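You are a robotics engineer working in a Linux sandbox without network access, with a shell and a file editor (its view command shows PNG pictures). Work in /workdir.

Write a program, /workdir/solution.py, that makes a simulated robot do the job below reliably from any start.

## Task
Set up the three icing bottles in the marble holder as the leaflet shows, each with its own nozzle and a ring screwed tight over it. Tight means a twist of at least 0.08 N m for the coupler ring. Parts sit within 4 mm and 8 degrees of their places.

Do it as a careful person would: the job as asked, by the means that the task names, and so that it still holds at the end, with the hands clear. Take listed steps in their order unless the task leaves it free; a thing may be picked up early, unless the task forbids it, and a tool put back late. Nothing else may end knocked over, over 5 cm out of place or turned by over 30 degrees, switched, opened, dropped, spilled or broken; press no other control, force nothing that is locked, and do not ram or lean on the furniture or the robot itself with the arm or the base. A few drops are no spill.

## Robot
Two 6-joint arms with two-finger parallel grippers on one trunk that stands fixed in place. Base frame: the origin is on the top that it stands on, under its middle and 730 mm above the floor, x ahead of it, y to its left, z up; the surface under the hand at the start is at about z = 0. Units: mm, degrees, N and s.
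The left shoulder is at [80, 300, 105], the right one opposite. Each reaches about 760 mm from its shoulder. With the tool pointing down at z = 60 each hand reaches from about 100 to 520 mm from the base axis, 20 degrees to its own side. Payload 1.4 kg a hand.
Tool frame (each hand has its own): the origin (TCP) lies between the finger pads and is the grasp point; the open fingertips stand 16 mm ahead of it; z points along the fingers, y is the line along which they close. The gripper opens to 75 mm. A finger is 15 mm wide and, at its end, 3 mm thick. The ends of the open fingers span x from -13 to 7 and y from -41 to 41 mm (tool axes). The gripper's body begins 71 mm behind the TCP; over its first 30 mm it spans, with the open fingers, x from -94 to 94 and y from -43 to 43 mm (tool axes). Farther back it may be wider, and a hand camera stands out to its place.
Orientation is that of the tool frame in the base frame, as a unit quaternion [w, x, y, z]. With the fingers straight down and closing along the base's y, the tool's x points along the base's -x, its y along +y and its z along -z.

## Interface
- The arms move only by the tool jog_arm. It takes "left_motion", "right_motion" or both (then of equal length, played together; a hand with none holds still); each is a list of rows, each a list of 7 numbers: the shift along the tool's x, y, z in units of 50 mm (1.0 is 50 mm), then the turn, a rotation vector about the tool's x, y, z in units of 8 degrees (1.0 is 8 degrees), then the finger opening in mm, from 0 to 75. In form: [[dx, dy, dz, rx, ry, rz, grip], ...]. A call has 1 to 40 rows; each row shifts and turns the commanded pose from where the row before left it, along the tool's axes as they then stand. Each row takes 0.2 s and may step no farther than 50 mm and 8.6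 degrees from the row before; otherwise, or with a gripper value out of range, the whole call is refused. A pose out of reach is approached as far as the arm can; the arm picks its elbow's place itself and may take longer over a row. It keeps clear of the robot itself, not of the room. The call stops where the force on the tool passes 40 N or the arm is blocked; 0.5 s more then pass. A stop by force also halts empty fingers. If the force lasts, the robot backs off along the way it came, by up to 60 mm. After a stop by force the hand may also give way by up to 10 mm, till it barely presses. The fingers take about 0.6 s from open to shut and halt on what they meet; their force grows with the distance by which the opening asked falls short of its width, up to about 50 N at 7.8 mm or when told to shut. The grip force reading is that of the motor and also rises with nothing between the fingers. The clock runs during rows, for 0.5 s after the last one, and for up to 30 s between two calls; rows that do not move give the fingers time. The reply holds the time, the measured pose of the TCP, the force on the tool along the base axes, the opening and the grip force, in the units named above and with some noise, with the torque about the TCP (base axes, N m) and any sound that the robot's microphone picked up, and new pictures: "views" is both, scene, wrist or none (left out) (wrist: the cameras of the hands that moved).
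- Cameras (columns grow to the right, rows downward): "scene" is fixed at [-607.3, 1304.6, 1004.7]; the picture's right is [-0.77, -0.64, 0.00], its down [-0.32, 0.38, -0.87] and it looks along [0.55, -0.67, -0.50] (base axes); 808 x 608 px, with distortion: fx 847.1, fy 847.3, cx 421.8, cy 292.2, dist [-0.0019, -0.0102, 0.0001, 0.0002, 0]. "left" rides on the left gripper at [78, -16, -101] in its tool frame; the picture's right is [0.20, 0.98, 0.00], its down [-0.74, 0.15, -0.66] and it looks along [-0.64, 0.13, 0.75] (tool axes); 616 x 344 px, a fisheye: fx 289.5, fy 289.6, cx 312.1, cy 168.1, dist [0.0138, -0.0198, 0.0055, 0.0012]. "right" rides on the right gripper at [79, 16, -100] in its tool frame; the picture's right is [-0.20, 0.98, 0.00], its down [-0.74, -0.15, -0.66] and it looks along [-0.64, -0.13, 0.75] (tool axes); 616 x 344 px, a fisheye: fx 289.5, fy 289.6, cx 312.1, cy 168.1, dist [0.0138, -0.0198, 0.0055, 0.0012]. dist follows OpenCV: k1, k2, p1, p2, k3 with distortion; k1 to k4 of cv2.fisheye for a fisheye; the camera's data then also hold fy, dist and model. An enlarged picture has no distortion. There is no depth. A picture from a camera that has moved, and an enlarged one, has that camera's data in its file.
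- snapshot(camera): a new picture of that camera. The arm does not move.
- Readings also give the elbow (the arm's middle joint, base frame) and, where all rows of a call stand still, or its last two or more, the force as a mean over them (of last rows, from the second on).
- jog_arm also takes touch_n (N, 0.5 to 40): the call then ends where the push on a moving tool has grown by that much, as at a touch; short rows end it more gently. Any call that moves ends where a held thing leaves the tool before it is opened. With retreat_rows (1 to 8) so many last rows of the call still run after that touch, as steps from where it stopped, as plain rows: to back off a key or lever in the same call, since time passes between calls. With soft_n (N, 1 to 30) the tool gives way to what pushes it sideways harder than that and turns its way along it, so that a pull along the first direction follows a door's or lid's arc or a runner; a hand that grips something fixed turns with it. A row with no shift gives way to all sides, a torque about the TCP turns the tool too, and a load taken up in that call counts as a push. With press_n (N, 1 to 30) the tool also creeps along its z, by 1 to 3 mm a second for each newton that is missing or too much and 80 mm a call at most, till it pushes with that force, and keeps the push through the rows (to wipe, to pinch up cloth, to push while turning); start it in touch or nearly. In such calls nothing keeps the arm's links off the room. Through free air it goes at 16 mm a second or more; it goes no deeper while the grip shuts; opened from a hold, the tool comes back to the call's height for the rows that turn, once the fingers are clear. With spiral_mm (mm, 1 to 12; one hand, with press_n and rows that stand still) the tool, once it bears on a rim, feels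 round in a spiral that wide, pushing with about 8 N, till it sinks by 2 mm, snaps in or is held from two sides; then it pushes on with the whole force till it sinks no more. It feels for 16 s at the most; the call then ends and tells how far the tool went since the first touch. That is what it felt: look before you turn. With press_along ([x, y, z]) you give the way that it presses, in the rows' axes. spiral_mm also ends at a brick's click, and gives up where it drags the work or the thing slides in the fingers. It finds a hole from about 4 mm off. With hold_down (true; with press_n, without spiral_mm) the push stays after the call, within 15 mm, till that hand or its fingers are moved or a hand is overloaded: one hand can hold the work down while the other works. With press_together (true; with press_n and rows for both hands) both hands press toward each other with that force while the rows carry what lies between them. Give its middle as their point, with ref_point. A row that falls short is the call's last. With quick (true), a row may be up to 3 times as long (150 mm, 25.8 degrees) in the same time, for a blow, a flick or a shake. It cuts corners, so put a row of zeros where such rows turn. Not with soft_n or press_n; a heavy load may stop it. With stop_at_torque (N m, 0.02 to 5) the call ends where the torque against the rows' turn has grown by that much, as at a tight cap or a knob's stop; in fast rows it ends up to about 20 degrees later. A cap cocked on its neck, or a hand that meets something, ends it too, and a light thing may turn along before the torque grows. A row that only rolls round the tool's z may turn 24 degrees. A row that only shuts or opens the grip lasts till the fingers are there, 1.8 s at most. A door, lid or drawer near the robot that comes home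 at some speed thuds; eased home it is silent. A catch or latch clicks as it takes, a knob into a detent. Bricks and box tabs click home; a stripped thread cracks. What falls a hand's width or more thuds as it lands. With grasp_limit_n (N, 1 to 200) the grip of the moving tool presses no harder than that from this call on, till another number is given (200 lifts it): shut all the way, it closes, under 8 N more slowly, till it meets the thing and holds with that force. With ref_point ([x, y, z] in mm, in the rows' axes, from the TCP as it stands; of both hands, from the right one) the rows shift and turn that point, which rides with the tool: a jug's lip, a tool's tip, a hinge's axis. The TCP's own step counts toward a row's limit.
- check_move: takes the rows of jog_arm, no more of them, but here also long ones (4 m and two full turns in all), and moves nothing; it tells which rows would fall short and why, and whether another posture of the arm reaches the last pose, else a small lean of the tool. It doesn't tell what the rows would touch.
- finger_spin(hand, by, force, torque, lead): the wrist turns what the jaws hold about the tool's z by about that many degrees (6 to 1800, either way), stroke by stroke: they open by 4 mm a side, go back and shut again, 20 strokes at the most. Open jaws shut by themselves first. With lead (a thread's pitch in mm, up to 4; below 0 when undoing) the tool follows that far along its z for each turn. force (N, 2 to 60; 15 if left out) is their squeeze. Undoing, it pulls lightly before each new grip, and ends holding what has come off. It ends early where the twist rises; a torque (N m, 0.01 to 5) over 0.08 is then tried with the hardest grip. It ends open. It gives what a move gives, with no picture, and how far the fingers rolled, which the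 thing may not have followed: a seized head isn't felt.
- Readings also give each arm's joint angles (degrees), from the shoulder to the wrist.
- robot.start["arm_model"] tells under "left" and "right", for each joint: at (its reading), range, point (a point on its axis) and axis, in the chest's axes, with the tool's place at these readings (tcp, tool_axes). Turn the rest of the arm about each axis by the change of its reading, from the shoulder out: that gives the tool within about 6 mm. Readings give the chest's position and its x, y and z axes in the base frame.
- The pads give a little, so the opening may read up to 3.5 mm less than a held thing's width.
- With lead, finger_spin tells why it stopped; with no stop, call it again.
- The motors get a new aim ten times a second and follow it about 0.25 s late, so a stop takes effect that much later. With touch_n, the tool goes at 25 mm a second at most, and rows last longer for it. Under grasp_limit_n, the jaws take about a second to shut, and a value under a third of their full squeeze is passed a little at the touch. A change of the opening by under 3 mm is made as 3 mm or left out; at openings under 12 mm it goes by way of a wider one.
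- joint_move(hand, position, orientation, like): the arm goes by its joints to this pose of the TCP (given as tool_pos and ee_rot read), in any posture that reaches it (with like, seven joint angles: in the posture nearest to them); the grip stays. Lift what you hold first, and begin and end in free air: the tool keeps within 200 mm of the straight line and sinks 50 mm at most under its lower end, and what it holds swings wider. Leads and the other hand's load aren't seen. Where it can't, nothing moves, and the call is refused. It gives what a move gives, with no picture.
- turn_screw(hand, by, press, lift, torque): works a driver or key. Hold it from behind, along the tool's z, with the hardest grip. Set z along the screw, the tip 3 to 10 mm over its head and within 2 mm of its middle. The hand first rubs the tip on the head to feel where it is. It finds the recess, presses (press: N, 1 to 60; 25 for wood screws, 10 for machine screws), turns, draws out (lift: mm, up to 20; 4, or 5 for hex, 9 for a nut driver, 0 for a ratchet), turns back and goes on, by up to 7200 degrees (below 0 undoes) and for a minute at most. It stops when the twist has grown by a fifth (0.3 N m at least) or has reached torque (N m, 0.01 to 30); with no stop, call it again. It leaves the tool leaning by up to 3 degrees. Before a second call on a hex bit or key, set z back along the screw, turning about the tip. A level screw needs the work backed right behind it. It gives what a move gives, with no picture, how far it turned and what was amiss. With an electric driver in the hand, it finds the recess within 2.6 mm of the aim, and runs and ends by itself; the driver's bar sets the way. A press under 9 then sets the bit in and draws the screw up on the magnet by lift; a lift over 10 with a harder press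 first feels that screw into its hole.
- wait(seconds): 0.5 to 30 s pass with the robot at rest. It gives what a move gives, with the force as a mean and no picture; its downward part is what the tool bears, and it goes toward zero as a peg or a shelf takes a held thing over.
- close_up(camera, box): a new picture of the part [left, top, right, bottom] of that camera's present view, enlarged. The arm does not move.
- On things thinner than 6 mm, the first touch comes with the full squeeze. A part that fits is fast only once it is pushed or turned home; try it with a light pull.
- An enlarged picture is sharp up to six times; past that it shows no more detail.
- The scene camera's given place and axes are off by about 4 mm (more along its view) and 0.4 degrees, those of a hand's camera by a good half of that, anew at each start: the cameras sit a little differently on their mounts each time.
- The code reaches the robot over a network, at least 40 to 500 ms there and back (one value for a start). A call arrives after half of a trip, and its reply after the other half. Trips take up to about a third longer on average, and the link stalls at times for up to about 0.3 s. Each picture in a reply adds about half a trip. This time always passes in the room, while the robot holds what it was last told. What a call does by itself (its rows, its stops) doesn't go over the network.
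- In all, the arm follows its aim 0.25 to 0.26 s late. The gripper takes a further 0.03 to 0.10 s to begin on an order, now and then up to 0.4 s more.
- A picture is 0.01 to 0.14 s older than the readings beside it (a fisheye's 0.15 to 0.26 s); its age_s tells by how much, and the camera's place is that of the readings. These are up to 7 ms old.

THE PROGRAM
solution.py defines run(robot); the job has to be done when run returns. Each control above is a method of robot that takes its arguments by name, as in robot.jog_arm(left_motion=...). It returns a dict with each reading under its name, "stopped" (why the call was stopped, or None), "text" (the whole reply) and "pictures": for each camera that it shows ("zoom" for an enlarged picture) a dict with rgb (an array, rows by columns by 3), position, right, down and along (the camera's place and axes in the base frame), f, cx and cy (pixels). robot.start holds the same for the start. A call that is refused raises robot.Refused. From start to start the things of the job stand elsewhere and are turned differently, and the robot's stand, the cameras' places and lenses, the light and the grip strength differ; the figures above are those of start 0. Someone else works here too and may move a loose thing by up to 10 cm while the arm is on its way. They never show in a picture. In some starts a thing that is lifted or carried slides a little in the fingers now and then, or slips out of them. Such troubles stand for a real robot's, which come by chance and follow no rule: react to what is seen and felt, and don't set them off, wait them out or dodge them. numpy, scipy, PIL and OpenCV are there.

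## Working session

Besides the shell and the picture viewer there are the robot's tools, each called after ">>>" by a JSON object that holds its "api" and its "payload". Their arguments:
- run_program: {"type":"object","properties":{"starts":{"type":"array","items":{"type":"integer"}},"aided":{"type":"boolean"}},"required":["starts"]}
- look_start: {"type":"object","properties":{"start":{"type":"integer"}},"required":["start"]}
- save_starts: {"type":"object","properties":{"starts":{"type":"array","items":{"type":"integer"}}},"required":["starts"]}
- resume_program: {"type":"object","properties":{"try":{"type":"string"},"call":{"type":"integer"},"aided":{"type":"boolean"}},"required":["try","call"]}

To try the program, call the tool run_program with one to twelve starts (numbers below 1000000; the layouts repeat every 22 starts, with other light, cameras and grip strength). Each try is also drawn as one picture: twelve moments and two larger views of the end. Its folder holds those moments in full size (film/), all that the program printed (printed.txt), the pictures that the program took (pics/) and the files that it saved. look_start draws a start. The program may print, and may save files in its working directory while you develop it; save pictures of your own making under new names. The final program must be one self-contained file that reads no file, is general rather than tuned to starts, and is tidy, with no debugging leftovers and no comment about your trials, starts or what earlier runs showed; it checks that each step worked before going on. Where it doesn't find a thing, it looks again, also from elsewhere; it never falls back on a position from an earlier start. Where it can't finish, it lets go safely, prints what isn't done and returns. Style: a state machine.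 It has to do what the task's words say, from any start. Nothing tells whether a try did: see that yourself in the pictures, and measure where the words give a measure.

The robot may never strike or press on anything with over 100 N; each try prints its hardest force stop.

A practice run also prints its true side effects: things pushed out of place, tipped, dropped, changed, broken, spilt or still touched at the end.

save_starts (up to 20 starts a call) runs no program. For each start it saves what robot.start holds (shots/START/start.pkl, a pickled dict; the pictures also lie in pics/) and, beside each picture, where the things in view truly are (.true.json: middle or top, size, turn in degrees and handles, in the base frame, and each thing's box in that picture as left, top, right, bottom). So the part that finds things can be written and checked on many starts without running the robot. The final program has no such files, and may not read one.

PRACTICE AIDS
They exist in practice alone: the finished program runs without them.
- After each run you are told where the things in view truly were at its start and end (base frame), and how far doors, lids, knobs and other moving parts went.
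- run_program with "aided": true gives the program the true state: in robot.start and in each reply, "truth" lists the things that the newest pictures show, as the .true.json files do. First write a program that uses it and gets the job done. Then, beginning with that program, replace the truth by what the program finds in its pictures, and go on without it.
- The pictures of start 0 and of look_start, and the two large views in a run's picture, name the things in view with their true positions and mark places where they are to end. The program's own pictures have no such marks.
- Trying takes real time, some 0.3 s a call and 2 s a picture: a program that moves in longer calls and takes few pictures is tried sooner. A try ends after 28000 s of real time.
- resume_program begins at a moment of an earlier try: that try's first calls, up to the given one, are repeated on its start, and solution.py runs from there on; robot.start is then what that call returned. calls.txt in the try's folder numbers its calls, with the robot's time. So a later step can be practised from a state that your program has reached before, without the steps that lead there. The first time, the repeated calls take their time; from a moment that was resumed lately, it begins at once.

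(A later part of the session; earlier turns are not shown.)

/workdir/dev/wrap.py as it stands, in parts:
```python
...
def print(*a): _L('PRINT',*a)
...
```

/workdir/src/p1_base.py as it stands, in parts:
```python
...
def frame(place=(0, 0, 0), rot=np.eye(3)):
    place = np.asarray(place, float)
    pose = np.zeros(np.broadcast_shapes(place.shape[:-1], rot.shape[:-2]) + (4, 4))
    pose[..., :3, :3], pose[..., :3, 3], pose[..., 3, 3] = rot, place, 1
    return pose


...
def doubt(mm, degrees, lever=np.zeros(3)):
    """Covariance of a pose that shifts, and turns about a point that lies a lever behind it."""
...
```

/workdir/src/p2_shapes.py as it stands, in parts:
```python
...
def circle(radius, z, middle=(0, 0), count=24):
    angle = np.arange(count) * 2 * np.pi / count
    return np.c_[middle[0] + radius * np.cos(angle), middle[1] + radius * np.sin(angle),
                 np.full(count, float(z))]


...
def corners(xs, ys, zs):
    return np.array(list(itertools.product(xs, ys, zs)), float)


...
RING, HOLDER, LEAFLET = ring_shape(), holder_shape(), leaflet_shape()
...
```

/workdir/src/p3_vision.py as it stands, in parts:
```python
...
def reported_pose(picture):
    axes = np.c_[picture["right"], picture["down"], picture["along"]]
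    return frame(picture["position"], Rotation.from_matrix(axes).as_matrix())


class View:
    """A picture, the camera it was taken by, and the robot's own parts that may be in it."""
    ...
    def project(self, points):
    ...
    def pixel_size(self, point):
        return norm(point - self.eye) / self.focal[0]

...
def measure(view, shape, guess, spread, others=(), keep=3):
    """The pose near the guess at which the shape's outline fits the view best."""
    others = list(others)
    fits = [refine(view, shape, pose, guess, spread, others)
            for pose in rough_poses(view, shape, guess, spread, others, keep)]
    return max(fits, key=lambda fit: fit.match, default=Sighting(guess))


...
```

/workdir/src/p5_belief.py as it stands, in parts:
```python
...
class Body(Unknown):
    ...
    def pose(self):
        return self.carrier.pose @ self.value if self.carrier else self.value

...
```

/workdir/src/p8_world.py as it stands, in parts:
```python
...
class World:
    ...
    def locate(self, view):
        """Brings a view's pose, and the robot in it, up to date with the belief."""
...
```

```bash
cd /workdir && cat src/p8_world.py; ls runs/035_start127/pics | tail -40 | tr '\n' ' '; ls runs/035_start127/film; tail -22 runs/035_start127/calls.txt | cut -c1-160
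```

```text
# --------------------------------------------------------------------------------- world

# Shares of a thing's outline that must fit: to follow it, to find a faint thing, to find any other.
GOOD_MATCH, FAINT_MATCH, SURE_MATCH = .55, .66, .8
ENOUGH_SHOWN, FAIRLY_SHOWN, WELL_SHOWN = .25, .4, .6
GOOD_PAINT, MOST_SURPRISE = .4, 7.0
# How far a part can be from the middle of its seat.
SEAT_PLAY = {"bottle": doubt((.5, .5, .2), (.3, .3, 1.5)), "nozzle": doubt((.8, .8, .3), .7),
             "ring": doubt((.5, .5, .8), 1.5)}


def resting(mm, degrees, askew=0.0, lever=np.zeros(3)):
    """How unsure the pose of a thing on the table is; what has fallen may lie more or less askew."""
    return doubt((mm, mm, max(2 * askew, .3)), (*[max(4 * askew, .2)] * 2, degrees), lever)


class World:
    """The arms, the things of the job, and what the cameras tell of them."""

    def __init__(self, robot):
        self.robot, self.belief, self.random = robot, Belief(), np.random.default_rng(0)
        self.arms = [Arm(robot, name, self.belief) for name in SIDES]
        self.pictures = robot.start["pictures"]
        self.scene = Body(self.belief, reported_pose(self.pictures["scene"]), doubt(5, .45))
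        self.holder = Thing(self.belief, "holder", HOLDER)
        self.leaflet = Thing(self.belief, "leaflet", LEAFLET)
        self.parts = [Thing(self.belief, name, shape) for name, shape in (
            [(f"{paint} bottle", shape) for paint, shape in BOTTLES.items()] + [("ring", RING)] * 3
            + [(f"{paint} nozzle", shape) for paint, shape in sorted(NOZZLES.items())])]
        self.things = [self.holder, self.leaflet] + self.parts
        self.table = np.zeros(MAP_XY.shape[:2], bool)       # where bare table has been seen
        self.searched = np.zeros(MAP_XY.shape[:2])          # how well each place has been looked at
        self.probe = Thing(self.belief, "probe", RING)      # stands in for a thing to try a pose

    def stack(self, pocket):
        return [part for part in self.parts if pocket and part.pocket == pocket]

    def complete(self, pocket):
        return len(self.stack(pocket)) == len(SEAT_HEIGHT)

    def base(self, kind, pocket):
        """What a part rests on in a pocket, and its place on that; for a ring, before screwing."""
        if kind == "bottle" or not self.stack(pocket):
            return self.holder, frame((POCKET_X[pocket], POCKET_Y, POCKET_FLOOR + SEAT_HEIGHT[kind]))
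        return self.stack(pocket)[0], frame(SEAT_HEIGHT[kind] * UP)

    def seat(self, kind, pocket):
        base, place = self.base(kind, pocket)
        return base.pose @ place

    def lose(self, thing):
        """Forgets where a thing is, but for the place to begin the search at."""
        for part in self.parts:
            if part.carrier is thing and thing is not self.holder:
                self.lose(part)
        self.distrust(thing)
        thing.put(thing.pose, doubt(1, 1), trust=MISSING)
        thing.pocket = None
        self.searched[:] = 0

    @staticmethod
    def distrust(thing):
        if thing.trust >= KNOWN:
            thing.trust, thing.last_known, thing.vain_looks = DOUBTFUL, thing.pose, 0

    def miss(self, thing):
        if thing.trust == CHECKED:
            thing.trust = KNOWN
        elif thing.trust == KNOWN:
            self.distrust(thing)
        else:
            self.lose(thing)

    def at_seat(self, part, pocket):
        return norm((part.pose - self.seat(part.kind, pocket))[:3, 3]) < 35

    def next_parts(self, pocket):
        """The loose parts that may go into a pocket next; one that sits askew there comes alone."""
        names = (f"{pocket} bottle", f"{NOZZLE_FOR[pocket]} nozzle", "ring", None)
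        parts = [part for part in self.parts
                 if part.name == names[len(self.stack(pocket))] and part.found and not part.pocket]
        return [part for part in parts if self.at_seat(part, pocket)] or parts

    def adopt(self, part, pocket):
        """Counts a part as set up if it sits on its seat; a ring may be at any depth of its thread."""
        base, place = self.base(part.kind, pocket)
        off = inv(base.pose @ place) @ part.pose
        sunk = np.clip(-off[2, 3], 0, THREAD_DEPTH if part.kind == "ring" else 0)
        if norm(off[:3, 3] + sunk * UP) > 3.5 or lean(off) > 7 * DEG:
            return False
        part.put(place @ frame(-sunk * UP), SEAT_PLAY[part.kind], base)
        part.pocket = pocket
        return True

    def others(self, *left_out):
        return [(thing.shape, thing.pose) for thing in self.things
                if thing.found and thing not in left_out]

    def blocks(self, *left_out):
        return [block.moved(pose) for shape, pose in self.others(*left_out) for block in shape.blocks]

    def room(self, arm, gap, left_out=()):
        """An arm's free space while the other arm is parked."""
        load = next((part for part in self.parts if part.carrier is arm and part not in left_out), None)
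        return Room(arm, self.blocks(load, *left_out), gap, load, self.table_edges())

    def bare_places(self):
        bare = blur(self.table, 8)[::5, ::5] > .85
        return np.c_[MAP_XY[::5, ::5][bare], np.zeros(bare.sum())]

    def table_edges(self):
        """Lines around what has been seen of the table, and around the robot that stands on it."""
        places = np.vstack([self.bare_places()] + [block.pose[:3, 3] for block in FIXTURES])
        return ConvexHull(places[:, :2]).equations

    def free_spots(self, part):
        """Roomy places on the table, handy for one arm, the other or both, to set a part down."""
        points = self.bare_places()
        free = np.min([block.distance(points + 5 * UP) for block in self.blocks(part) + FIXTURES], 0)
        upright, *tipped = RESTS[part.kind][:1 if lean(part.pose) < 30 * DEG else 3]
        headings = (0, 30, 60) if part.kind == "bottle" else (0,)
        rests = [turned(2, angle * DEG) @ upright for angle in headings]
        rests += [turned(2, angle * DEG) @ rest for rest in tipped[:1] for angle in range(0, 360, 90)]
        rests += tipped[1:] if part.kind == "ring" else []
        spots, merit = [], 1.5 * np.minimum(free, 110) - 2 * exposure(points, self.table_edges())
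        for sides in ((1,), (-1,), (1, -1)):
            score = np.where(free > (85 if tipped else 50), merit, -np.inf)
            score -= np.mean([np.abs(norm(points - foot(side), axis=1) - 380) for side in sides], 0)
            for _ in range(2 if tipped else 3):
                if np.isfinite(score).any():
                    spot = points[score.argmax()]
                    score[norm(points - spot, axis=1) < 90] = -np.inf
                    x, y, _ = spot - foot(sides[0])
                    spots += [centred(turned(2, np.arctan2(y, x)) @ rest, part.shape.middle, spot)
                              for rest in rests]
        return spots

    # ---- pictures

    def locate(self, view):
        """Brings a view's pose, and the robot in it, up to date with the belief."""
        shapes, balls = [], [MAST_BALLS]
        for arm in self.arms:
            if view.camera is arm.camera:
                shapes += [(shape, arm.pose @ frame((0, way * arm.gap / 2, 0)))
                           for way, shape in FINGERS.items()] + [(PALM, arm.pose)]
            else:
                balls.append(arm_balls(arm.side, arm.joints, arm.gap))
        view.locate(view.camera.pose, shapes, np.vstack(balls))
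        return view

    def hand_view(self, arm):
        arm.jog([arm.aim], views="wrist")
        arm.forget_play()
        return self.locate(View(arm.camera, arm.reply["pictures"][arm.name]))

    def scene_view(self):
        return self.locate(View(self.scene, self.robot.snapshot(camera="scene")["pictures"]["scene"]))

    def close_view(self, point, radius):
        """The scene camera's enlarged picture of what is around a point, if it has that in view."""
        whole = View(self.scene, self.pictures["scene"])
        middle = whole.project(point)
        if not whole.within(middle):
            return None
        half = whole.size * np.clip(radius / whole.pixel_size(point) / whole.size[1], 1 / 12, .49)
        middle = np.clip(middle, half, whole.size - 1 - half)
        box = np.r_[middle - half, middle + half].astype(int).tolist()
        picture = self.robot.close_up(camera="scene", box=box)["pictures"]["zoom"]
        lens = inv(reported_pose(self.pictures["scene"])) @ reported_pose(picture)
        scale = min(1, norm(point - whole.eye) / picture["f"] / .6)
        return self.locate(View(self.scene, picture, lens, scale))

    # ---- measuring

    def prior(self, view, thing):
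        """How the thing's pose in the view depends on the belief, and how unsure that pose is."""
        point = thing.pose[:3, 3]
        levers = thing.levers(point) - view.camera.levers(point)
        blur_mm = (6 if thing.shape is LEAFLET else .3) + .5 * view.pixel_size(point)
        floor = doubt(blur_mm, blur_mm / thing.shape.radius / DEG)
        return levers, levers @ self.belief.spread @ levers.T + floor

    def sight(self, view, thing, others):
        spread = self.prior(view, thing)[1]
        sighting = measure(view, thing.shape, thing.pose, spread, others)
        sighting.paint = paint_share(view, thing.shape, sighting.pose, others)
        step = offset(sighting.pose, thing.pose)
        sighting.surprise = np.sqrt(step @ np.linalg.solve(spread, step))
        return sighting

    def accept(self, view, thing, sighting):
        step = offset(sighting.pose, thing.pose)
        self.belief.update(*self.prior(view, thing), step, sighting.information)
        self.locate(view)

    def observe(self, view, thing, telling=WELL_SHOWN):
        """Measures a thing where it should be, and says whether it is there.

        Says None if it does not fit but less than the telling share of it could show."""
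        if not view.resolves(thing.shape, thing.pose[:3, 3]):
            return None
        sighting = self.sight(view, thing, self.others(thing))
        if sighting.shown < ENOUGH_SHOWN:
            return None
        needed = GOOD_MATCH if sighting.paint > GOOD_PAINT else SURE_MATCH
        if sighting.match < needed or sighting.surprise > MOST_SURPRISE:
            return False if sighting.shown > telling else None
        if view.camera is not self.scene and (thing.pocket or self.convincing(view, thing, sighting)):
            thing.trust = min(thing.trust + 1, CHECKED)
        self.accept(view, thing, sighting)
        return True

    def find_mount(self, view, arm):
        """Learns how the camera sits on the hand from where it shows the open fingers."""
        self.probe.shape = OPEN_FINGERS
        self.probe.put(frame(), doubt(.1, .1), arm)
        view.locate(arm.camera.pose)
        sighting = self.sight(view, self.probe, [(PALM, arm.pose)])
        if sighting.match > GOOD_MATCH:
            self.accept(view, self.probe, sighting)
        self.locate(view)

    def rests(self, thing):
        """Ways for a thing to rest, and how askew it may be: the longer it is missed, the odder."""
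        if not thing.fallen:
            return [(frame(), 0)]
        ways = [(rest, 1) for rest in RESTS[thing.kind]]
        # A small outline fits too much else when it may lie at any angle, so that comes last.
        if thing.vain_looks > (12 if thing.kind == "bottle" else 100):
            for tilt, roll in self.random.uniform((15, 0), (110, 90), (3, 2)) * DEG:
                propped = turned(1, tilt) @ turned(2, roll)
                ways.append((frame(-apply(propped, thing.shape.points)[:, 2].min() * UP) @ propped, 4))
        return ways

    def guesses(self, view, thing):
        """Resting poses, with their spread, at which the view shows something like the thing."""
        found = [] if thing.last_known is None else [(thing.last_known, resting(10, 10, thing.fallen))]
        if thing.shape.spots:
            return found + [(pose, resting(10, 3)) for pose in spot_poses(view, thing.shape, 14)]
        heart = thing.shape.solids[0].points.mean(0)
        floors = (0, HOLDER_TOP) if thing.fallen and thing.vain_looks > 5 else (0,)
        for floor, (rest, askew) in itertools.product(floors, self.rests(thing)):
            lying = abs(rest[2, 2]) < .99
            degrees = 15 if lying else 26 if thing.kind == "bottle" else 3
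            for place in self.patches(view, thing, floor, apply(rest, heart)[2])[:3 if lying else 10]:
                for angle in range(0, 360, 45 if lying else 360):
                    pose = centred(turned(2, angle * DEG) @ rest, heart, place)
                    found.append((pose, resting(10, degrees, askew, pose[:3, 3] - place)))
        return found

    def patches(self, view, thing, floor, height):
        """Places on a floor over which, at this height, the view shows the thing's colour."""
        solid = thing.shape.solids[0]
        faint = solid.paint == "silver"
        clear = view.uncovered(self.others(thing, self.holder if floor else None))
        clear = cv2.erode(clear, np.ones((5, 5)))
        plan = view.plan(clear * view.mask("detail" if faint else solid.paint), floor + height)
        places = peaks(plan, np.ptp(solid.points[:, 0]), .05, 150)
        places = np.c_[places, np.full(len(places), floor)]
        return [place for place in places[self.possible(places, height, thing)]
                if view.resolves(thing.shape, place)
                and (floor or not faint or table_share(view, thing.shape, frame(place), clear) > .7)]

    def possible(self, places, height, *left_out):
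        """Which places are within reach, free at this height, and on the table or the holder."""
        near = np.min([norm(places - foot(arm.side), axis=-1) for arm in self.arms], 0) < 800
        blocks = self.blocks(*left_out) + FIXTURES
        free = np.min([block.distance(places + height * UP) for block in blocks], 0)
        borne = (places[..., 2] == 0) | (HOLDER.blocks[0].moved(self.holder.pose).distance(places) < 5)
        return near & (free > 4) & borne

    def rivals(self, thing, pose):
        """The other parts that are believed to be where the thing would be at this pose."""
        return [part for part in self.parts
                if part.found and part is not thing and (not part.pocket or part.kind == thing.kind)
                and norm(part.middle - apply(pose, thing.shape.middle)) < 20]

    def convincing(self, view, thing, sighting):
        paint, on_table = thing.shape.solids[0].paint, sighting.pose[2, 3] < 25
        needed = FAINT_MATCH if on_table and paint in ("silver", "paper") else SURE_MATCH
        if (sighting.shown < (FAIRLY_SHOWN if thing.shape.spots else WELL_SHOWN)
                or sighting.match < needed or sighting.paint < GOOD_PAINT
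                or any(part.trust >= KNOWN for part in self.rivals(thing, sighting.pose))):
            return False
        # Much else is grey or black, but not with bare table all round it.
        if on_table and paint in ("silver", "black"):
            return table_share(view, thing.shape, sighting.pose, view.uncovered(self.others(thing))) > .8
        return True

    def discover(self, view, thing):
        """Looks over the whole view for a thing whose place is not known."""
        self.probe.shape, found = thing.shape, []
        for guess, spread in self.guesses(view, thing):
            self.probe.put(guess, spread)
            sighting = self.sight(view, self.probe, self.others(thing))
            if view.resolves(thing.shape, guess[:3, 3]) and self.convincing(view, thing, sighting):
                # Edges that have the expected contrast say more than edges of any kind.
                telling = 1 + .25 * thing.shape.outline(sighting.pose, view.eye)[:, 5].any(1).mean()
                found.append((sighting.match * sighting.shown**.2 * telling, guess, spread, sighting))
        if found:
            _, guess, spread, sighting = max(found, key=lambda item: item[0])
            # The guess came from this same view, so it says nothing of where on the table it is.
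            angle = heading(sighting.pose @ inv(guess))
            guess = centred(turned(2, angle) @ guess, np.zeros(3), sighting.pose[:3, 3] * (1, 1, 0))
            thing.put(guess, spread + resting(300, 60), trust=DOUBTFUL)
            self.accept(view, thing, refine(view, thing.shape, sighting.pose, guess,
                                            self.prior(view, thing)[1], self.others(thing)))
            for part in self.rivals(thing, thing.pose):
                self.lose(part)
        return bool(found)

    def study(self, view):
        """Checks all known things in a view and looks for the others.  Returns what it saw."""
        verdicts = {thing: self.observe(view, thing) for thing in self.things
                    if thing.found and not isinstance(thing.carrier, Arm)}
        for thing in self.things:
            # A part that is set up moves with what it sits on, so that has to show for it to be missed.
            if verdicts.get(thing) is False and (not thing.pocket or verdicts.get(thing.carrier)):
                self.miss(thing)
            if not thing.found:
                self.discover(view, thing)
        clear = view.uncovered(self.others())
        self.table |= view.plan(clear * view.mask("table"), 0) > .5
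        distance = norm(np.dstack([MAP_XY, 0 * self.table]) - view.eye, axis=-1)
        self.searched += view.plan(clear, 0) * np.clip(2 - distance / view.focal[0], 0, 1)
        return verdicts

    def unsearched(self, last_pose, spread):
        """Some places where a missing thing may be: near the table seen so far, and little looked at."""
        places = np.dstack([MAP_XY, 0 * self.table])[::5, ::5]
        weight = np.exp(-2 * self.searched[::5, ::5]) * np.minimum(blur(self.table[::5, ::5], 4), .3)**2
        weight = (weight + 1e-6) * self.possible(places, 5)
        around, spread = ((300, 0), 400) if last_pose is None else (last_pose[:2, 3], spread)
        weight *= np.exp(-norm(places[..., :2] - around, axis=-1) / spread)
        return self.random.choice(places.reshape(-1, 3), 80, p=weight.ravel() / weight.sum())


731_left.json 731_left.png 734_left.json 734_left.png 737_left.json 737_left.png 773_left.json 773_left.png 778_left.json 778_left.png 784_right.json 784_right.png 790_left.json 790_left.png 795_right.json 795_right.png 800_right.json 800_right.png 806_left.json 806_left.png 812_right.json 812_right.png 816_right.json 816_right.png 822_right.json 822_right.png 828_left.json 828_left.png 831_right.json 831_right.png 837_left.json 837_left.png 842_right.json 842_right.png 846_right.json 846_right.png 852_left.json 852_left.png 856_left.json 856_left.png 00_0s.png
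01_78s.png
02_169s.png
03_328s.png
04_623s.png
05_783s.png
06_1009s.png
07_1220s.png
08_1503s.png
09_1681s.png
10_1995s.png
11_2312s.png
775 2262.0 s jog_arm
776 2262.8 s jog_arm
777 2264.5 s jog_arm
778 2265.7 s jog_arm
779 2271.9 s jog_arm
780 2275.2 s jog_arm
781 2275.9 s jog_arm
782 2278.1 s jog_arm
783 2279.2 s jog_arm
784 2283.1 s jog_arm
785 2283.9 s jog_arm
786 2285.5 s jog_arm
787 2286.7 s jog_arm
788 2288.6 s jog_arm
789 2292.4 s jog_arm
790 2297.2 s jog_arm
791 2298.0 s jog_arm
792 2299.7 s jog_arm
793 2300.9 s jog_arm
794 2304.2 s jog_arm
795 2304.9 s jog_arm
796 2312.3 s jog_arm
```

```bash
cd /workdir/dev && export OMP_NUM_THREADS=1 && cat > near.py <<'EOF'
import sys, glob, json, numpy as np, cv2
run, p = sys.argv[1], np.array([float(a) for a in sys.argv[2].split(',')])
rows=[]
for f in sorted(glob.glob(f'/workdir/runs/{run}/pics/*.json')):
    j=json.load(open(f))
    if 'position' not in j: continue
    r=p-np.array(j['position']); d=np.linalg.norm(r); u=r/d
    x,y,z=u@j['right'],u@j['down'],u@j['along']
    if 'zoom' in f or 'scene' in f:
        if z>0 and abs(x/z*j['f'])<380 and abs(y/z*j['f'])<280: rows.append((d/j['f'],f,j['cx']+x/z*j['f'],j['cy']+y/z*j['f']))
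    elif z>.6 and -.5<y<.1:
        t=np.arccos(z); s=np.hypot(x,y)
        rows.append((d/j['f'],f,j['cx']+j['f']*t*x/s,j['cy']+j['f']*t*y/s))
rows.sort()
tiles=[]; seen=[]
for mm,f,cx,cy in rows:
    j=json.load(open(f)); pos=np.array(j['position'])
    if any(np.linalg.norm(pos-q)<60 for q in seen): continue
    seen.append(pos)
    im=cv2.imread(f.replace('.json','.png')); h=130/mm
    M=np.array([[200/h,0,200-cx*200/h],[0,200/h,200-cy*200/h]])
    t=cv2.warpAffine(im,M,(400,400),flags=cv2.INTER_CUBIC)
    t=(255*(t/255.)**.6).astype(np.uint8)
    cv2.putText(t,f.split('/')[-1][:-5]+str(pos.round().astype(int).tolist()),(3,15),0,.5,(0,0,255),1); tiles.append(t)
    if len(tiles)==8: break
while len(tiles)<8: tiles.append(0*tiles[0])
cv2.imwrite('out/a.png',np.vstack([np.hstack(tiles[:4]),np.hstack(tiles[4:])]))
EOF
python near.py 035_start127 70,-275,20
```

```text
(no output)
```

View /workdir/dev/out/a.png

```text
The path /workdir/dev/out/a.png does not exist. Please provide a valid path.
```

```bash
cd /workdir/dev && export OMP_NUM_THREADS=1 && ls /workdir; ls | tr '\n' ' '; sed -i "s#'out/a.png'#'/workdir/out/a.png'#" near.py && python near.py 035_start127 70,-275,20
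```

```text
__pycache__
build.sh
dev
out
pics
runs
shots
solution.py
src
start0
c1.py c2.py c3.py c4.py c5.py c6.py crop.py e1.py e2.py e3.py e4.py e5.py ed.py final_032.py final_035.py fitshape.py g1.py g2.py g3.py g4.py g5.py g6.py g7.py g8.py g9.py k0.py kin.py lg.py load.py near.py s2.py s3.py s4.py s5.py s6.py s7.py s8.py show.py st.py t1.py t2.py t3.py t4.py t5.py t6.py t7.py t8.py t9.py util.py vis0.py wrap.py xarm.py 
```

View /workdir/out/a.png

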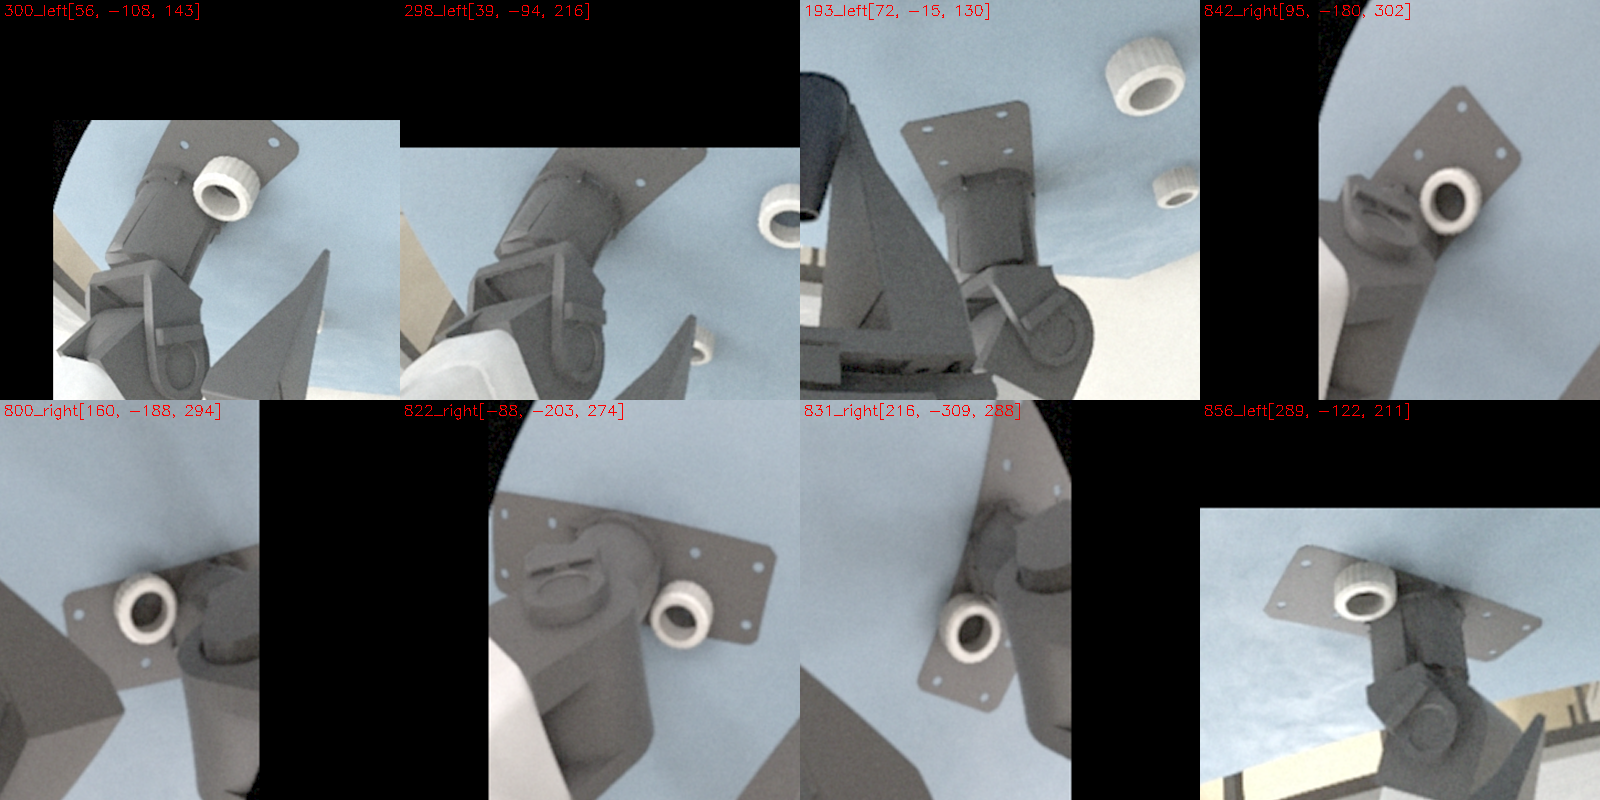

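```bash
cd /workdir/dev && export OMP_NUM_THREADS=1 && cat load.py | head -40; sed -n 1,75p ../src/p3_vision.py; sed -n 72,100p ../src/p2_shapes.py; cat wrap.py; cat ed.py
```

```text
import glob
for _f in sorted(glob.glob('/workdir/src/p*.py')):
    exec(compile(open(_f).read(),_f,'exec'))
from util import truth,start,montage,rectify,fixcam
import pickle,sys,time
np.set_printoptions(precision=2,suppress=True,linewidth=200)
def shape_of(n):
    w=n.split()[0]
    return {'marble':HOLDER,'leaflet':LEAFLET,'coupler':RING,**BOTTLES,**NOZZLES}[w]
def tpose(t): return frame(t['centre'][:2]+[t['foot_top_z'][0]],turn(2,t['yaw']*DEG))
def draw(view,items,k=1,crop=None):
    im=cv2.resize(view.rgb.clip(0,255).astype(np.uint8),None,fx=k,fy=k,interpolation=cv2.INTER_CUBIC)
    for sh,pose,others,col in items:
        o=Outline(view,sh,pose,list(others))
        for p in o.pixels: cv2.circle(im,tuple(((p+.5)*k-.5).round().astype(int).tolist()),0 if k<2 else 1,col,-1)
    if crop is not None:
        c=(view.project(apply(items[0][1],items[0][0].middle))*k);im=cv2.getRectSubPix(im,(crop,crop),(float(round(c[0]))+.5,float(round(c[1]))+.5))
    return im
class Fake:
    def __init__(s,st): s.start=st
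def match_truth(w,T):
    out={};rings=[t for t in T if 'ring' in t['name']]
    for th in w.things:
        if th.kind=='ring':
            if rings:
                t=min(rings,key=lambda t:norm(np.array(t['centre'][:2])-th.pose[:2,3])) if th.found else rings[0]
                out[th]=t
                if not th.found or norm(np.array(t['centre'][:2])-th.pose[:2,3])<30: rings.remove(t)
        else:
            for t in T:
                if all(k in t['name'] for k in th.name.split()): out[th]=t
    return out
def true_world(s):
    w=World(Fake(start(s)));T={}
    for k in (s%22,s%22+22):
        if k<40:
            for t in truth(k): T[(t['name'],round(t['centre'][0]/5) if 'ring' in t['name'] else 0,round(t['centre'][1]/5) if 'ring' in t['name'] else 0)]=t
    for th,t in match_truth(w,list(T.values())).items(): th.put(tpose(t),doubt(1,1))
    return w
# -------------------------------------------------------------------------------- vision

MAP_CELL = 3.0
MAP_XY = np.stack(np.meshgrid(np.arange(-200, 930, MAP_CELL), np.arange(-870, 870, MAP_CELL),
                              indexing="ij"), -1)


def sample(image, pixels):
    """Bilinear lookup; pixels outside the picture give zero."""
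    grid = pixels.astype(np.float32).reshape(len(pixels), -1, 2)
    return cv2.remap(image, grid, None, cv2.INTER_LINEAR).reshape(pixels.shape[:-1] + image.shape[2:])


def blur(image, sigma):
    return cv2.GaussianBlur(image.astype(np.float32), (0, 0), sigma)


def reported_pose(picture):
    axes = np.c_[picture["right"], picture["down"], picture["along"]]
    return frame(picture["position"], Rotation.from_matrix(axes).as_matrix())


class View:
    """A picture, the camera it was taken by, and the robot's own parts that may be in it."""

    def __init__(self, camera, picture, lens=np.eye(4), scale=1.0):
        self.camera, self.lens = camera, lens
        self.locate(camera.pose)
        self.focal = np.array([picture["f"], picture.get("fy", picture["f"])]) * scale
        self.centre = (np.array([picture["cx"], picture["cy"]]) + .5) * scale - .5
        self.fisheye = picture.get("model") == "fisheye"
        self.distortion = picture.get("dist", np.zeros(4))
        self.rgb = blur(cv2.resize(np.asarray(picture["rgb"]), None, fx=scale, fy=scale,
                                   interpolation=cv2.INTER_AREA), 0.7)
        self.size = np.array(self.rgb.shape[1::-1])
        self.log = np.log(self.rgb + 20)
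        self.slopes, self.masks = {}, {}

    def locate(self, camera_pose, shapes=(), balls=np.zeros((0, 4))):
        self.pose = camera_pose @ self.lens
        self.eye, self.shapes, self.balls = self.pose[:3, 3], list(shapes), balls

    def project(self, points):
        local = (points - self.eye) @ self.pose[:3, :3]
        radius, k = np.hypot(local[..., 0], local[..., 1]) + 1e-9, self.distortion
        if self.fisheye:
            t = np.minimum(np.arctan2(radius, local[..., 2]), 1.5)
            t = t * (1 + t**2 * (k[0] + t**2 * (k[1] + t**2 * (k[2] + t**2 * k[3]))))
        else:
            t = np.minimum(radius / np.maximum(local[..., 2], 1e-6), 4)
            square = np.minimum(t**2, 1)
            t = t * (1 + square * (k[0] + square * k[1]))
        return self.centre + self.focal * local[..., :2] * (t / radius)[..., None]

    def pixel_size(self, point):
        return norm(point - self.eye) / self.focal[0]

    def resolves(self, shape, point):
        return shape.radius > 14 * self.pixel_size(point)

    def within(self, pixels, border=4):
        inside = ((pixels >= border) & (pixels < self.size - border)).all(-1)
        return inside & (not self.fisheye or norm(pixels - self.centre, axis=-1) < .5 * self.size[0])

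    def sees(self, points, others):
        """Which points are in the picture and hidden by neither the robot nor the other things."""
        clear = self.within(self.project(points))
        for shape, pose in self.shapes + others:
            clear &= ~shape.hides(pose, self.eye, points, 1.0)
        rays, to_balls = unit(points - self.eye), self.balls[:, :3] - self.eye
        along = np.clip(rays @ to_balls.T, 0, norm(points - self.eye, axis=1)[:, None])
        gap = norm(rays[:, None] * along[..., None] - to_balls, axis=-1)
        return clear & (gap > self.balls[:, 3]).all(1)

    def edge_strength(self, pixels, normals, contrast, sigma):
        return enters < leaves


@dataclass
class Block:
    """A box with rounded upright edges, for clearance; its pose is its middle."""
    pose: np.ndarray
    half: np.ndarray
    rounding: float = 0.0

    @staticmethod
    def upright(half_x, half_y, low, high, rounding=0.0, at=(0, 0)):
        return Block(frame((*at, (low + high) / 2)),
                     np.array([half_x, half_y, (high - low) / 2]), rounding)

    @staticmethod
    def post(radius, low, high, at=(0, 0)):
        return Block.upright(radius, radius, low, high, radius, at)

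    def moved(self, pose):
        return Block(pose @ self.pose, self.half, self.rounding)

    def distance(self, points):
        beyond = np.abs((points - self.pose[:3, 3]) @ self.pose[:3, :3]) - self.half
        flat = beyond[..., :2] + self.rounding
        side = norm(np.maximum(flat, 0), axis=-1) + np.minimum(flat.max(-1), 0) - self.rounding
        outside = np.hypot(np.maximum(side, 0), np.maximum(beyond[..., 2], 0))
        return outside + np.minimum(np.maximum(side, beyond[..., 2]), 0)



# ======================= development wrapper (not part of the solution)
import pickle as _pk, time as _time, traceback as _tb, os as _os
np.set_printoptions(precision=1,suppress=True,linewidth=220)
_log=open('log.txt','w');_S={'truth':[],'n':0,'clock':0,'views':0,'job':None,'note':[]}
def _L(*a): _print(*a,file=_log,flush=True)
_print=print
def print(*a): _L('PRINT',*a)
def _true(th,pose):
    c=[t for t in _S['truth'] if all(k in t['name'] for k in th.name.split())]
    if not c: return None
    return min(c,key=lambda t:norm(t['centre']-apply(pose,th.shape.middle)))
def _err(th,pose=None):
    pose=th.pose if pose is None else pose;t=_true(th,pose)
    if t is None: return '?'
    dy=(heading(pose)/DEG-t['yaw']+45)%90-45 if th.kind in('bottle','holder','leaflet') else 0
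    return '%s y%.0f lean %.0f/%s'%(apply(pose,th.shape.middle)-t['centre'],dy,lean(pose)/DEG,t.get('tilt'))
class _Robot:
    def __init__(s,r): s.r=r;s.start=r.start;s.Refused=r.Refused;_S['truth']=r.start.get('truth',[]);_os.makedirs('views',exist_ok=True)
    def __getattr__(s,n):
        def call(**k):
            r=getattr(s.r,n)(**k);_S['n']+=1;_S['clock']=r.get('clock',_S['clock'])
            if r.get('pictures'):
                _S['pic']=list(r['pictures'].values())[0]
                if 'truth' in r: _S['truth']=r['truth']
            if n=='jog_arm':
                h='left' if 'left_motion' in k else 'right'
                _L('   #%d %.0fs %s %drows'%(_S['n'],r['clock'],h[0],len(k[h+'_motion'])),r[h+'_tool_pos'],'F',r[h+'_ft_force'],'Tz',r[h+'_wrist_torque'][2],'gap',r[h+'_finger_gap'],'STOP '+r['stopped'] if r['stopped'] else '',*['SOUND %s'%r[x] for x in r if 'sound' in x or 'heard' in x])
            return r
        return call
def _wrap(cls,name,after):
    f=getattr(cls,name)
    def g(self,*a,**k):
        r=f(self,*a,**k);after(self,r,*a);return r
    g.__name__=name;setattr(cls,name,g)
def _view(w,v,*a):
    if v is None: return
    _S['views']+=1;v.id=_S['views'];_L('  VIEW %d call %d'%(v.id,_S['n']),'scene' if v.camera is w.scene else v.camera.carrier.name)
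    p=dict(_S['pic']);p['rgb']=cv2.imencode('.png',p['rgb'])[1]
    _pk.dump(dict(pic=p,lens=v.lens,scale=v.focal[0]/p['f'],cam='scene' if v.camera is w.scene else v.camera.carrier.name,truth=_S['truth'],spread=w.belief.spread.astype(np.float64),values=[u.value for u in w.belief.unknowns],state=_S.get('state'),
        things=[(t.trust,t.pocket,t.carrier and t.carrier.name,t.fallen) for t in w.things],arms=[(a.reading,a.gap) for a in w.arms]),open('views/%03d.pkl'%v.id,'wb'))
for _n in('hand_view','scene_view','close_view'): _wrap(World,_n,_view)
def _sight(w,s,v,th,*a): _S['last']=s
_wrap(World,'sight',_sight)
def _obs(w,r,v,th,*a):
    s=_S.pop('last',None)
    if s and s.shown>0: _L('    OBS',th.name,'P' if th.pocket else 'H' if th.carrier else 'T',r,'m%.2f s%.2f p%.2f z%.1f'%(s.match,s.shown,s.paint,s.surprise),'d%.0f'%norm(th.pose[:3,3]-v.eye),_err(th))
_wrap(World,'observe',_obs)
_wrap(World,'accept',lambda w,r,v,th,s,*a:_S.update(acc=s))
_wrap(World,'discover',lambda w,r,v,th,*a:r and _L('    FOUND',th.name,'m%.2f s%.2f'%(_S['acc'].match,_S['acc'].shown),th.pose[:3,3],_err(th)))
_wrap(World,'find_mount',lambda w,r,v,a:_L('    MOUNT m%.2f'%_S['last'].match,offset(a.camera.value,camera_mount(a.side))*[1,1,1,57,57,57]))
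def _state(name):
    f=getattr(Job,name)
    def g(self):
        m=self.move;_S['state']=name;x=''
        if name in('approach','carry'): x='%s %s tilt %.0f w%.0f cost %.1f -> %s %s'%(m.part.name,m.pick.arm.name,np.arctan2(-m.pick.grip.pose[2,0],-m.pick.grip.pose[2,2])/DEG,m.pick.grip.width,m.cost,m.pocket,m.target[:3,3])
        _L('STATE',name,'call',_S['n'],'cpu %.0f'%_time.process_time(),x)
        return f(self)
    g.__name__=name;setattr(Job,name,g)
for _n in('raise_hands','calibrate','search','choose','approach','grasp','carry','insert','release','verify','screw','engage','tighten','unscrew','inspect','recover','finish','give_up','put_down','replan'):
    if hasattr(Job,_n): _state(_n)
SEED=(566,-25,7,(1,2,2))
def run(robot):
    resumed=robot.start['clock']>1
    if resumed: robot.start={**robot.wait(seconds=.5),'pictures':robot.snapshot(camera='scene')['pictures']}
    j=Job(_Robot(robot))
    if resumed:
        def raise_hands():
            for arm in j.world.arms:
                arm.set_grip(WIDE_OPEN);arm.travel([parked(arm.side)]);j.world.find_mount(j.world.hand_view(arm),arm)
            for p in j.world.parts: p.fallen=True
            w=j.world;w.holder.put(frame((SEED[0],SEED[1],0),turn(2,SEED[2]*DEG)),resting(10,3))
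            for pk,n in zip(POCKET_X,SEED[3]):
                for name in (pk+' bottle',NOZZLE_FOR[pk]+' nozzle','ring')[:n]:
                    p=next(p for p in w.parts if p.name==name and not p.pocket);b,pl=w.base(p.kind,pk);p.put(pl,SEAT_PLAY[p.kind],b);p.pocket=pk
            return j.search
        j.raise_hands=raise_hands
    try: j.run()
    except Exception: _L('CRASH',_tb.format_exc());_print('CRASH')
    _L('END tight',len(j.tight),'setbacks',j.setbacks,'cpu %.0f'%_time.process_time(),[(a.zero.value/DEG,a.drag/DEG) for a in j.world.arms])
    _print('tight',len(j.tight),'setbacks',j.setbacks)
def sub(path,a,b,count=1):
    path='/workdir/src/'+[f for f in __import__('os').listdir('/workdir/src') if f.startswith(path)][0] if '/' not in path else path
    s=open(path).read()
    assert a in s,(path,a)
    open(path,'w').write(s.replace(a,b,count))
def between(path,a,b,new):
    path='/workdir/src/'+[f for f in __import__('os').listdir('/workdir/src') if f.startswith(path)][0] if '/' not in path else path
    s=open(path).read();i=s.index(a);j=s.index(b,i) if b else len(s)
    open(path,'w').write(s[:i]+new+s[j:])
```

```bash
cd /workdir/dev && export OMP_NUM_THREADS=1 && cat > ft.py <<'EOF'
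from load import *
import json
tiles=[]
for n in ('300_left','856_left','822_right','842_right','800_right','831_right'):
    f='/workdir/runs/035_start127/pics/'+n
    j=json.load(open(f+'.json')); j['rgb']=cv2.imread(f+'.png')[...,::-1]
    class C: pose=reported_pose(j)
    v=View(C,j)
    true=frame((78,-251,0))
    s=measure(v,RING,true,doubt(15,4))
    v.locate(frame(true[:3,3]-s.pose[:3,3])@C.pose)
    k=v.pixel_size(true[:3,3])*2.2
    im=cv2.resize((255*(j['rgb']/255.)**.5).astype(np.uint8),None,fx=k,fy=k,interpolation=cv2.INTER_CUBIC)
    def dots(P,col):
        for p in v.project(P): cv2.circle(im,tuple(((p+.5)*k-.5).round().astype(int).tolist()),1,col,-1)
    dots(circle(34,0,(60,-300),60),(255,0,0));dots(circle(34,50,(60,-300),60),(255,255,0))
    dots(circle(48,60,(60,-300),60),(0,255,0));dots(circle(48,110,(60,-300),60),(0,255,255))
    dots(corners((22,98),(-402,-198),(0,)),(255,0,255))
    c=v.project(np.array([65,-290,50.]))*k
    tiles.append(cv2.getRectSubPix(im,(500,500),(float(c[0]),float(c[1]))))
    print(n,s.match,s.pose[:3,3])
cv2.imwrite('/workdir/out/a.png',np.vstack([np.hstack(tiles[:3]),np.hstack(tiles[3:])])[...,::-1])
EOF
python ft.py
```

```text
300_left 0.9999989746081308 [  78.76 -260.53    4.86]
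856_left 0.9455124756988024 [  62.98 -253.51    7.6 ]
822_right 0.9883039332486545 [  72.51 -220.54    5.31]
842_right 0.999999999998184 [  93.03 -255.1    -2.55]
800_right 0.9104502097701068 [  70.48 -238.21    8.53]
831_right 0.8260058700769918 [  79.11 -250.45    5.14]
```

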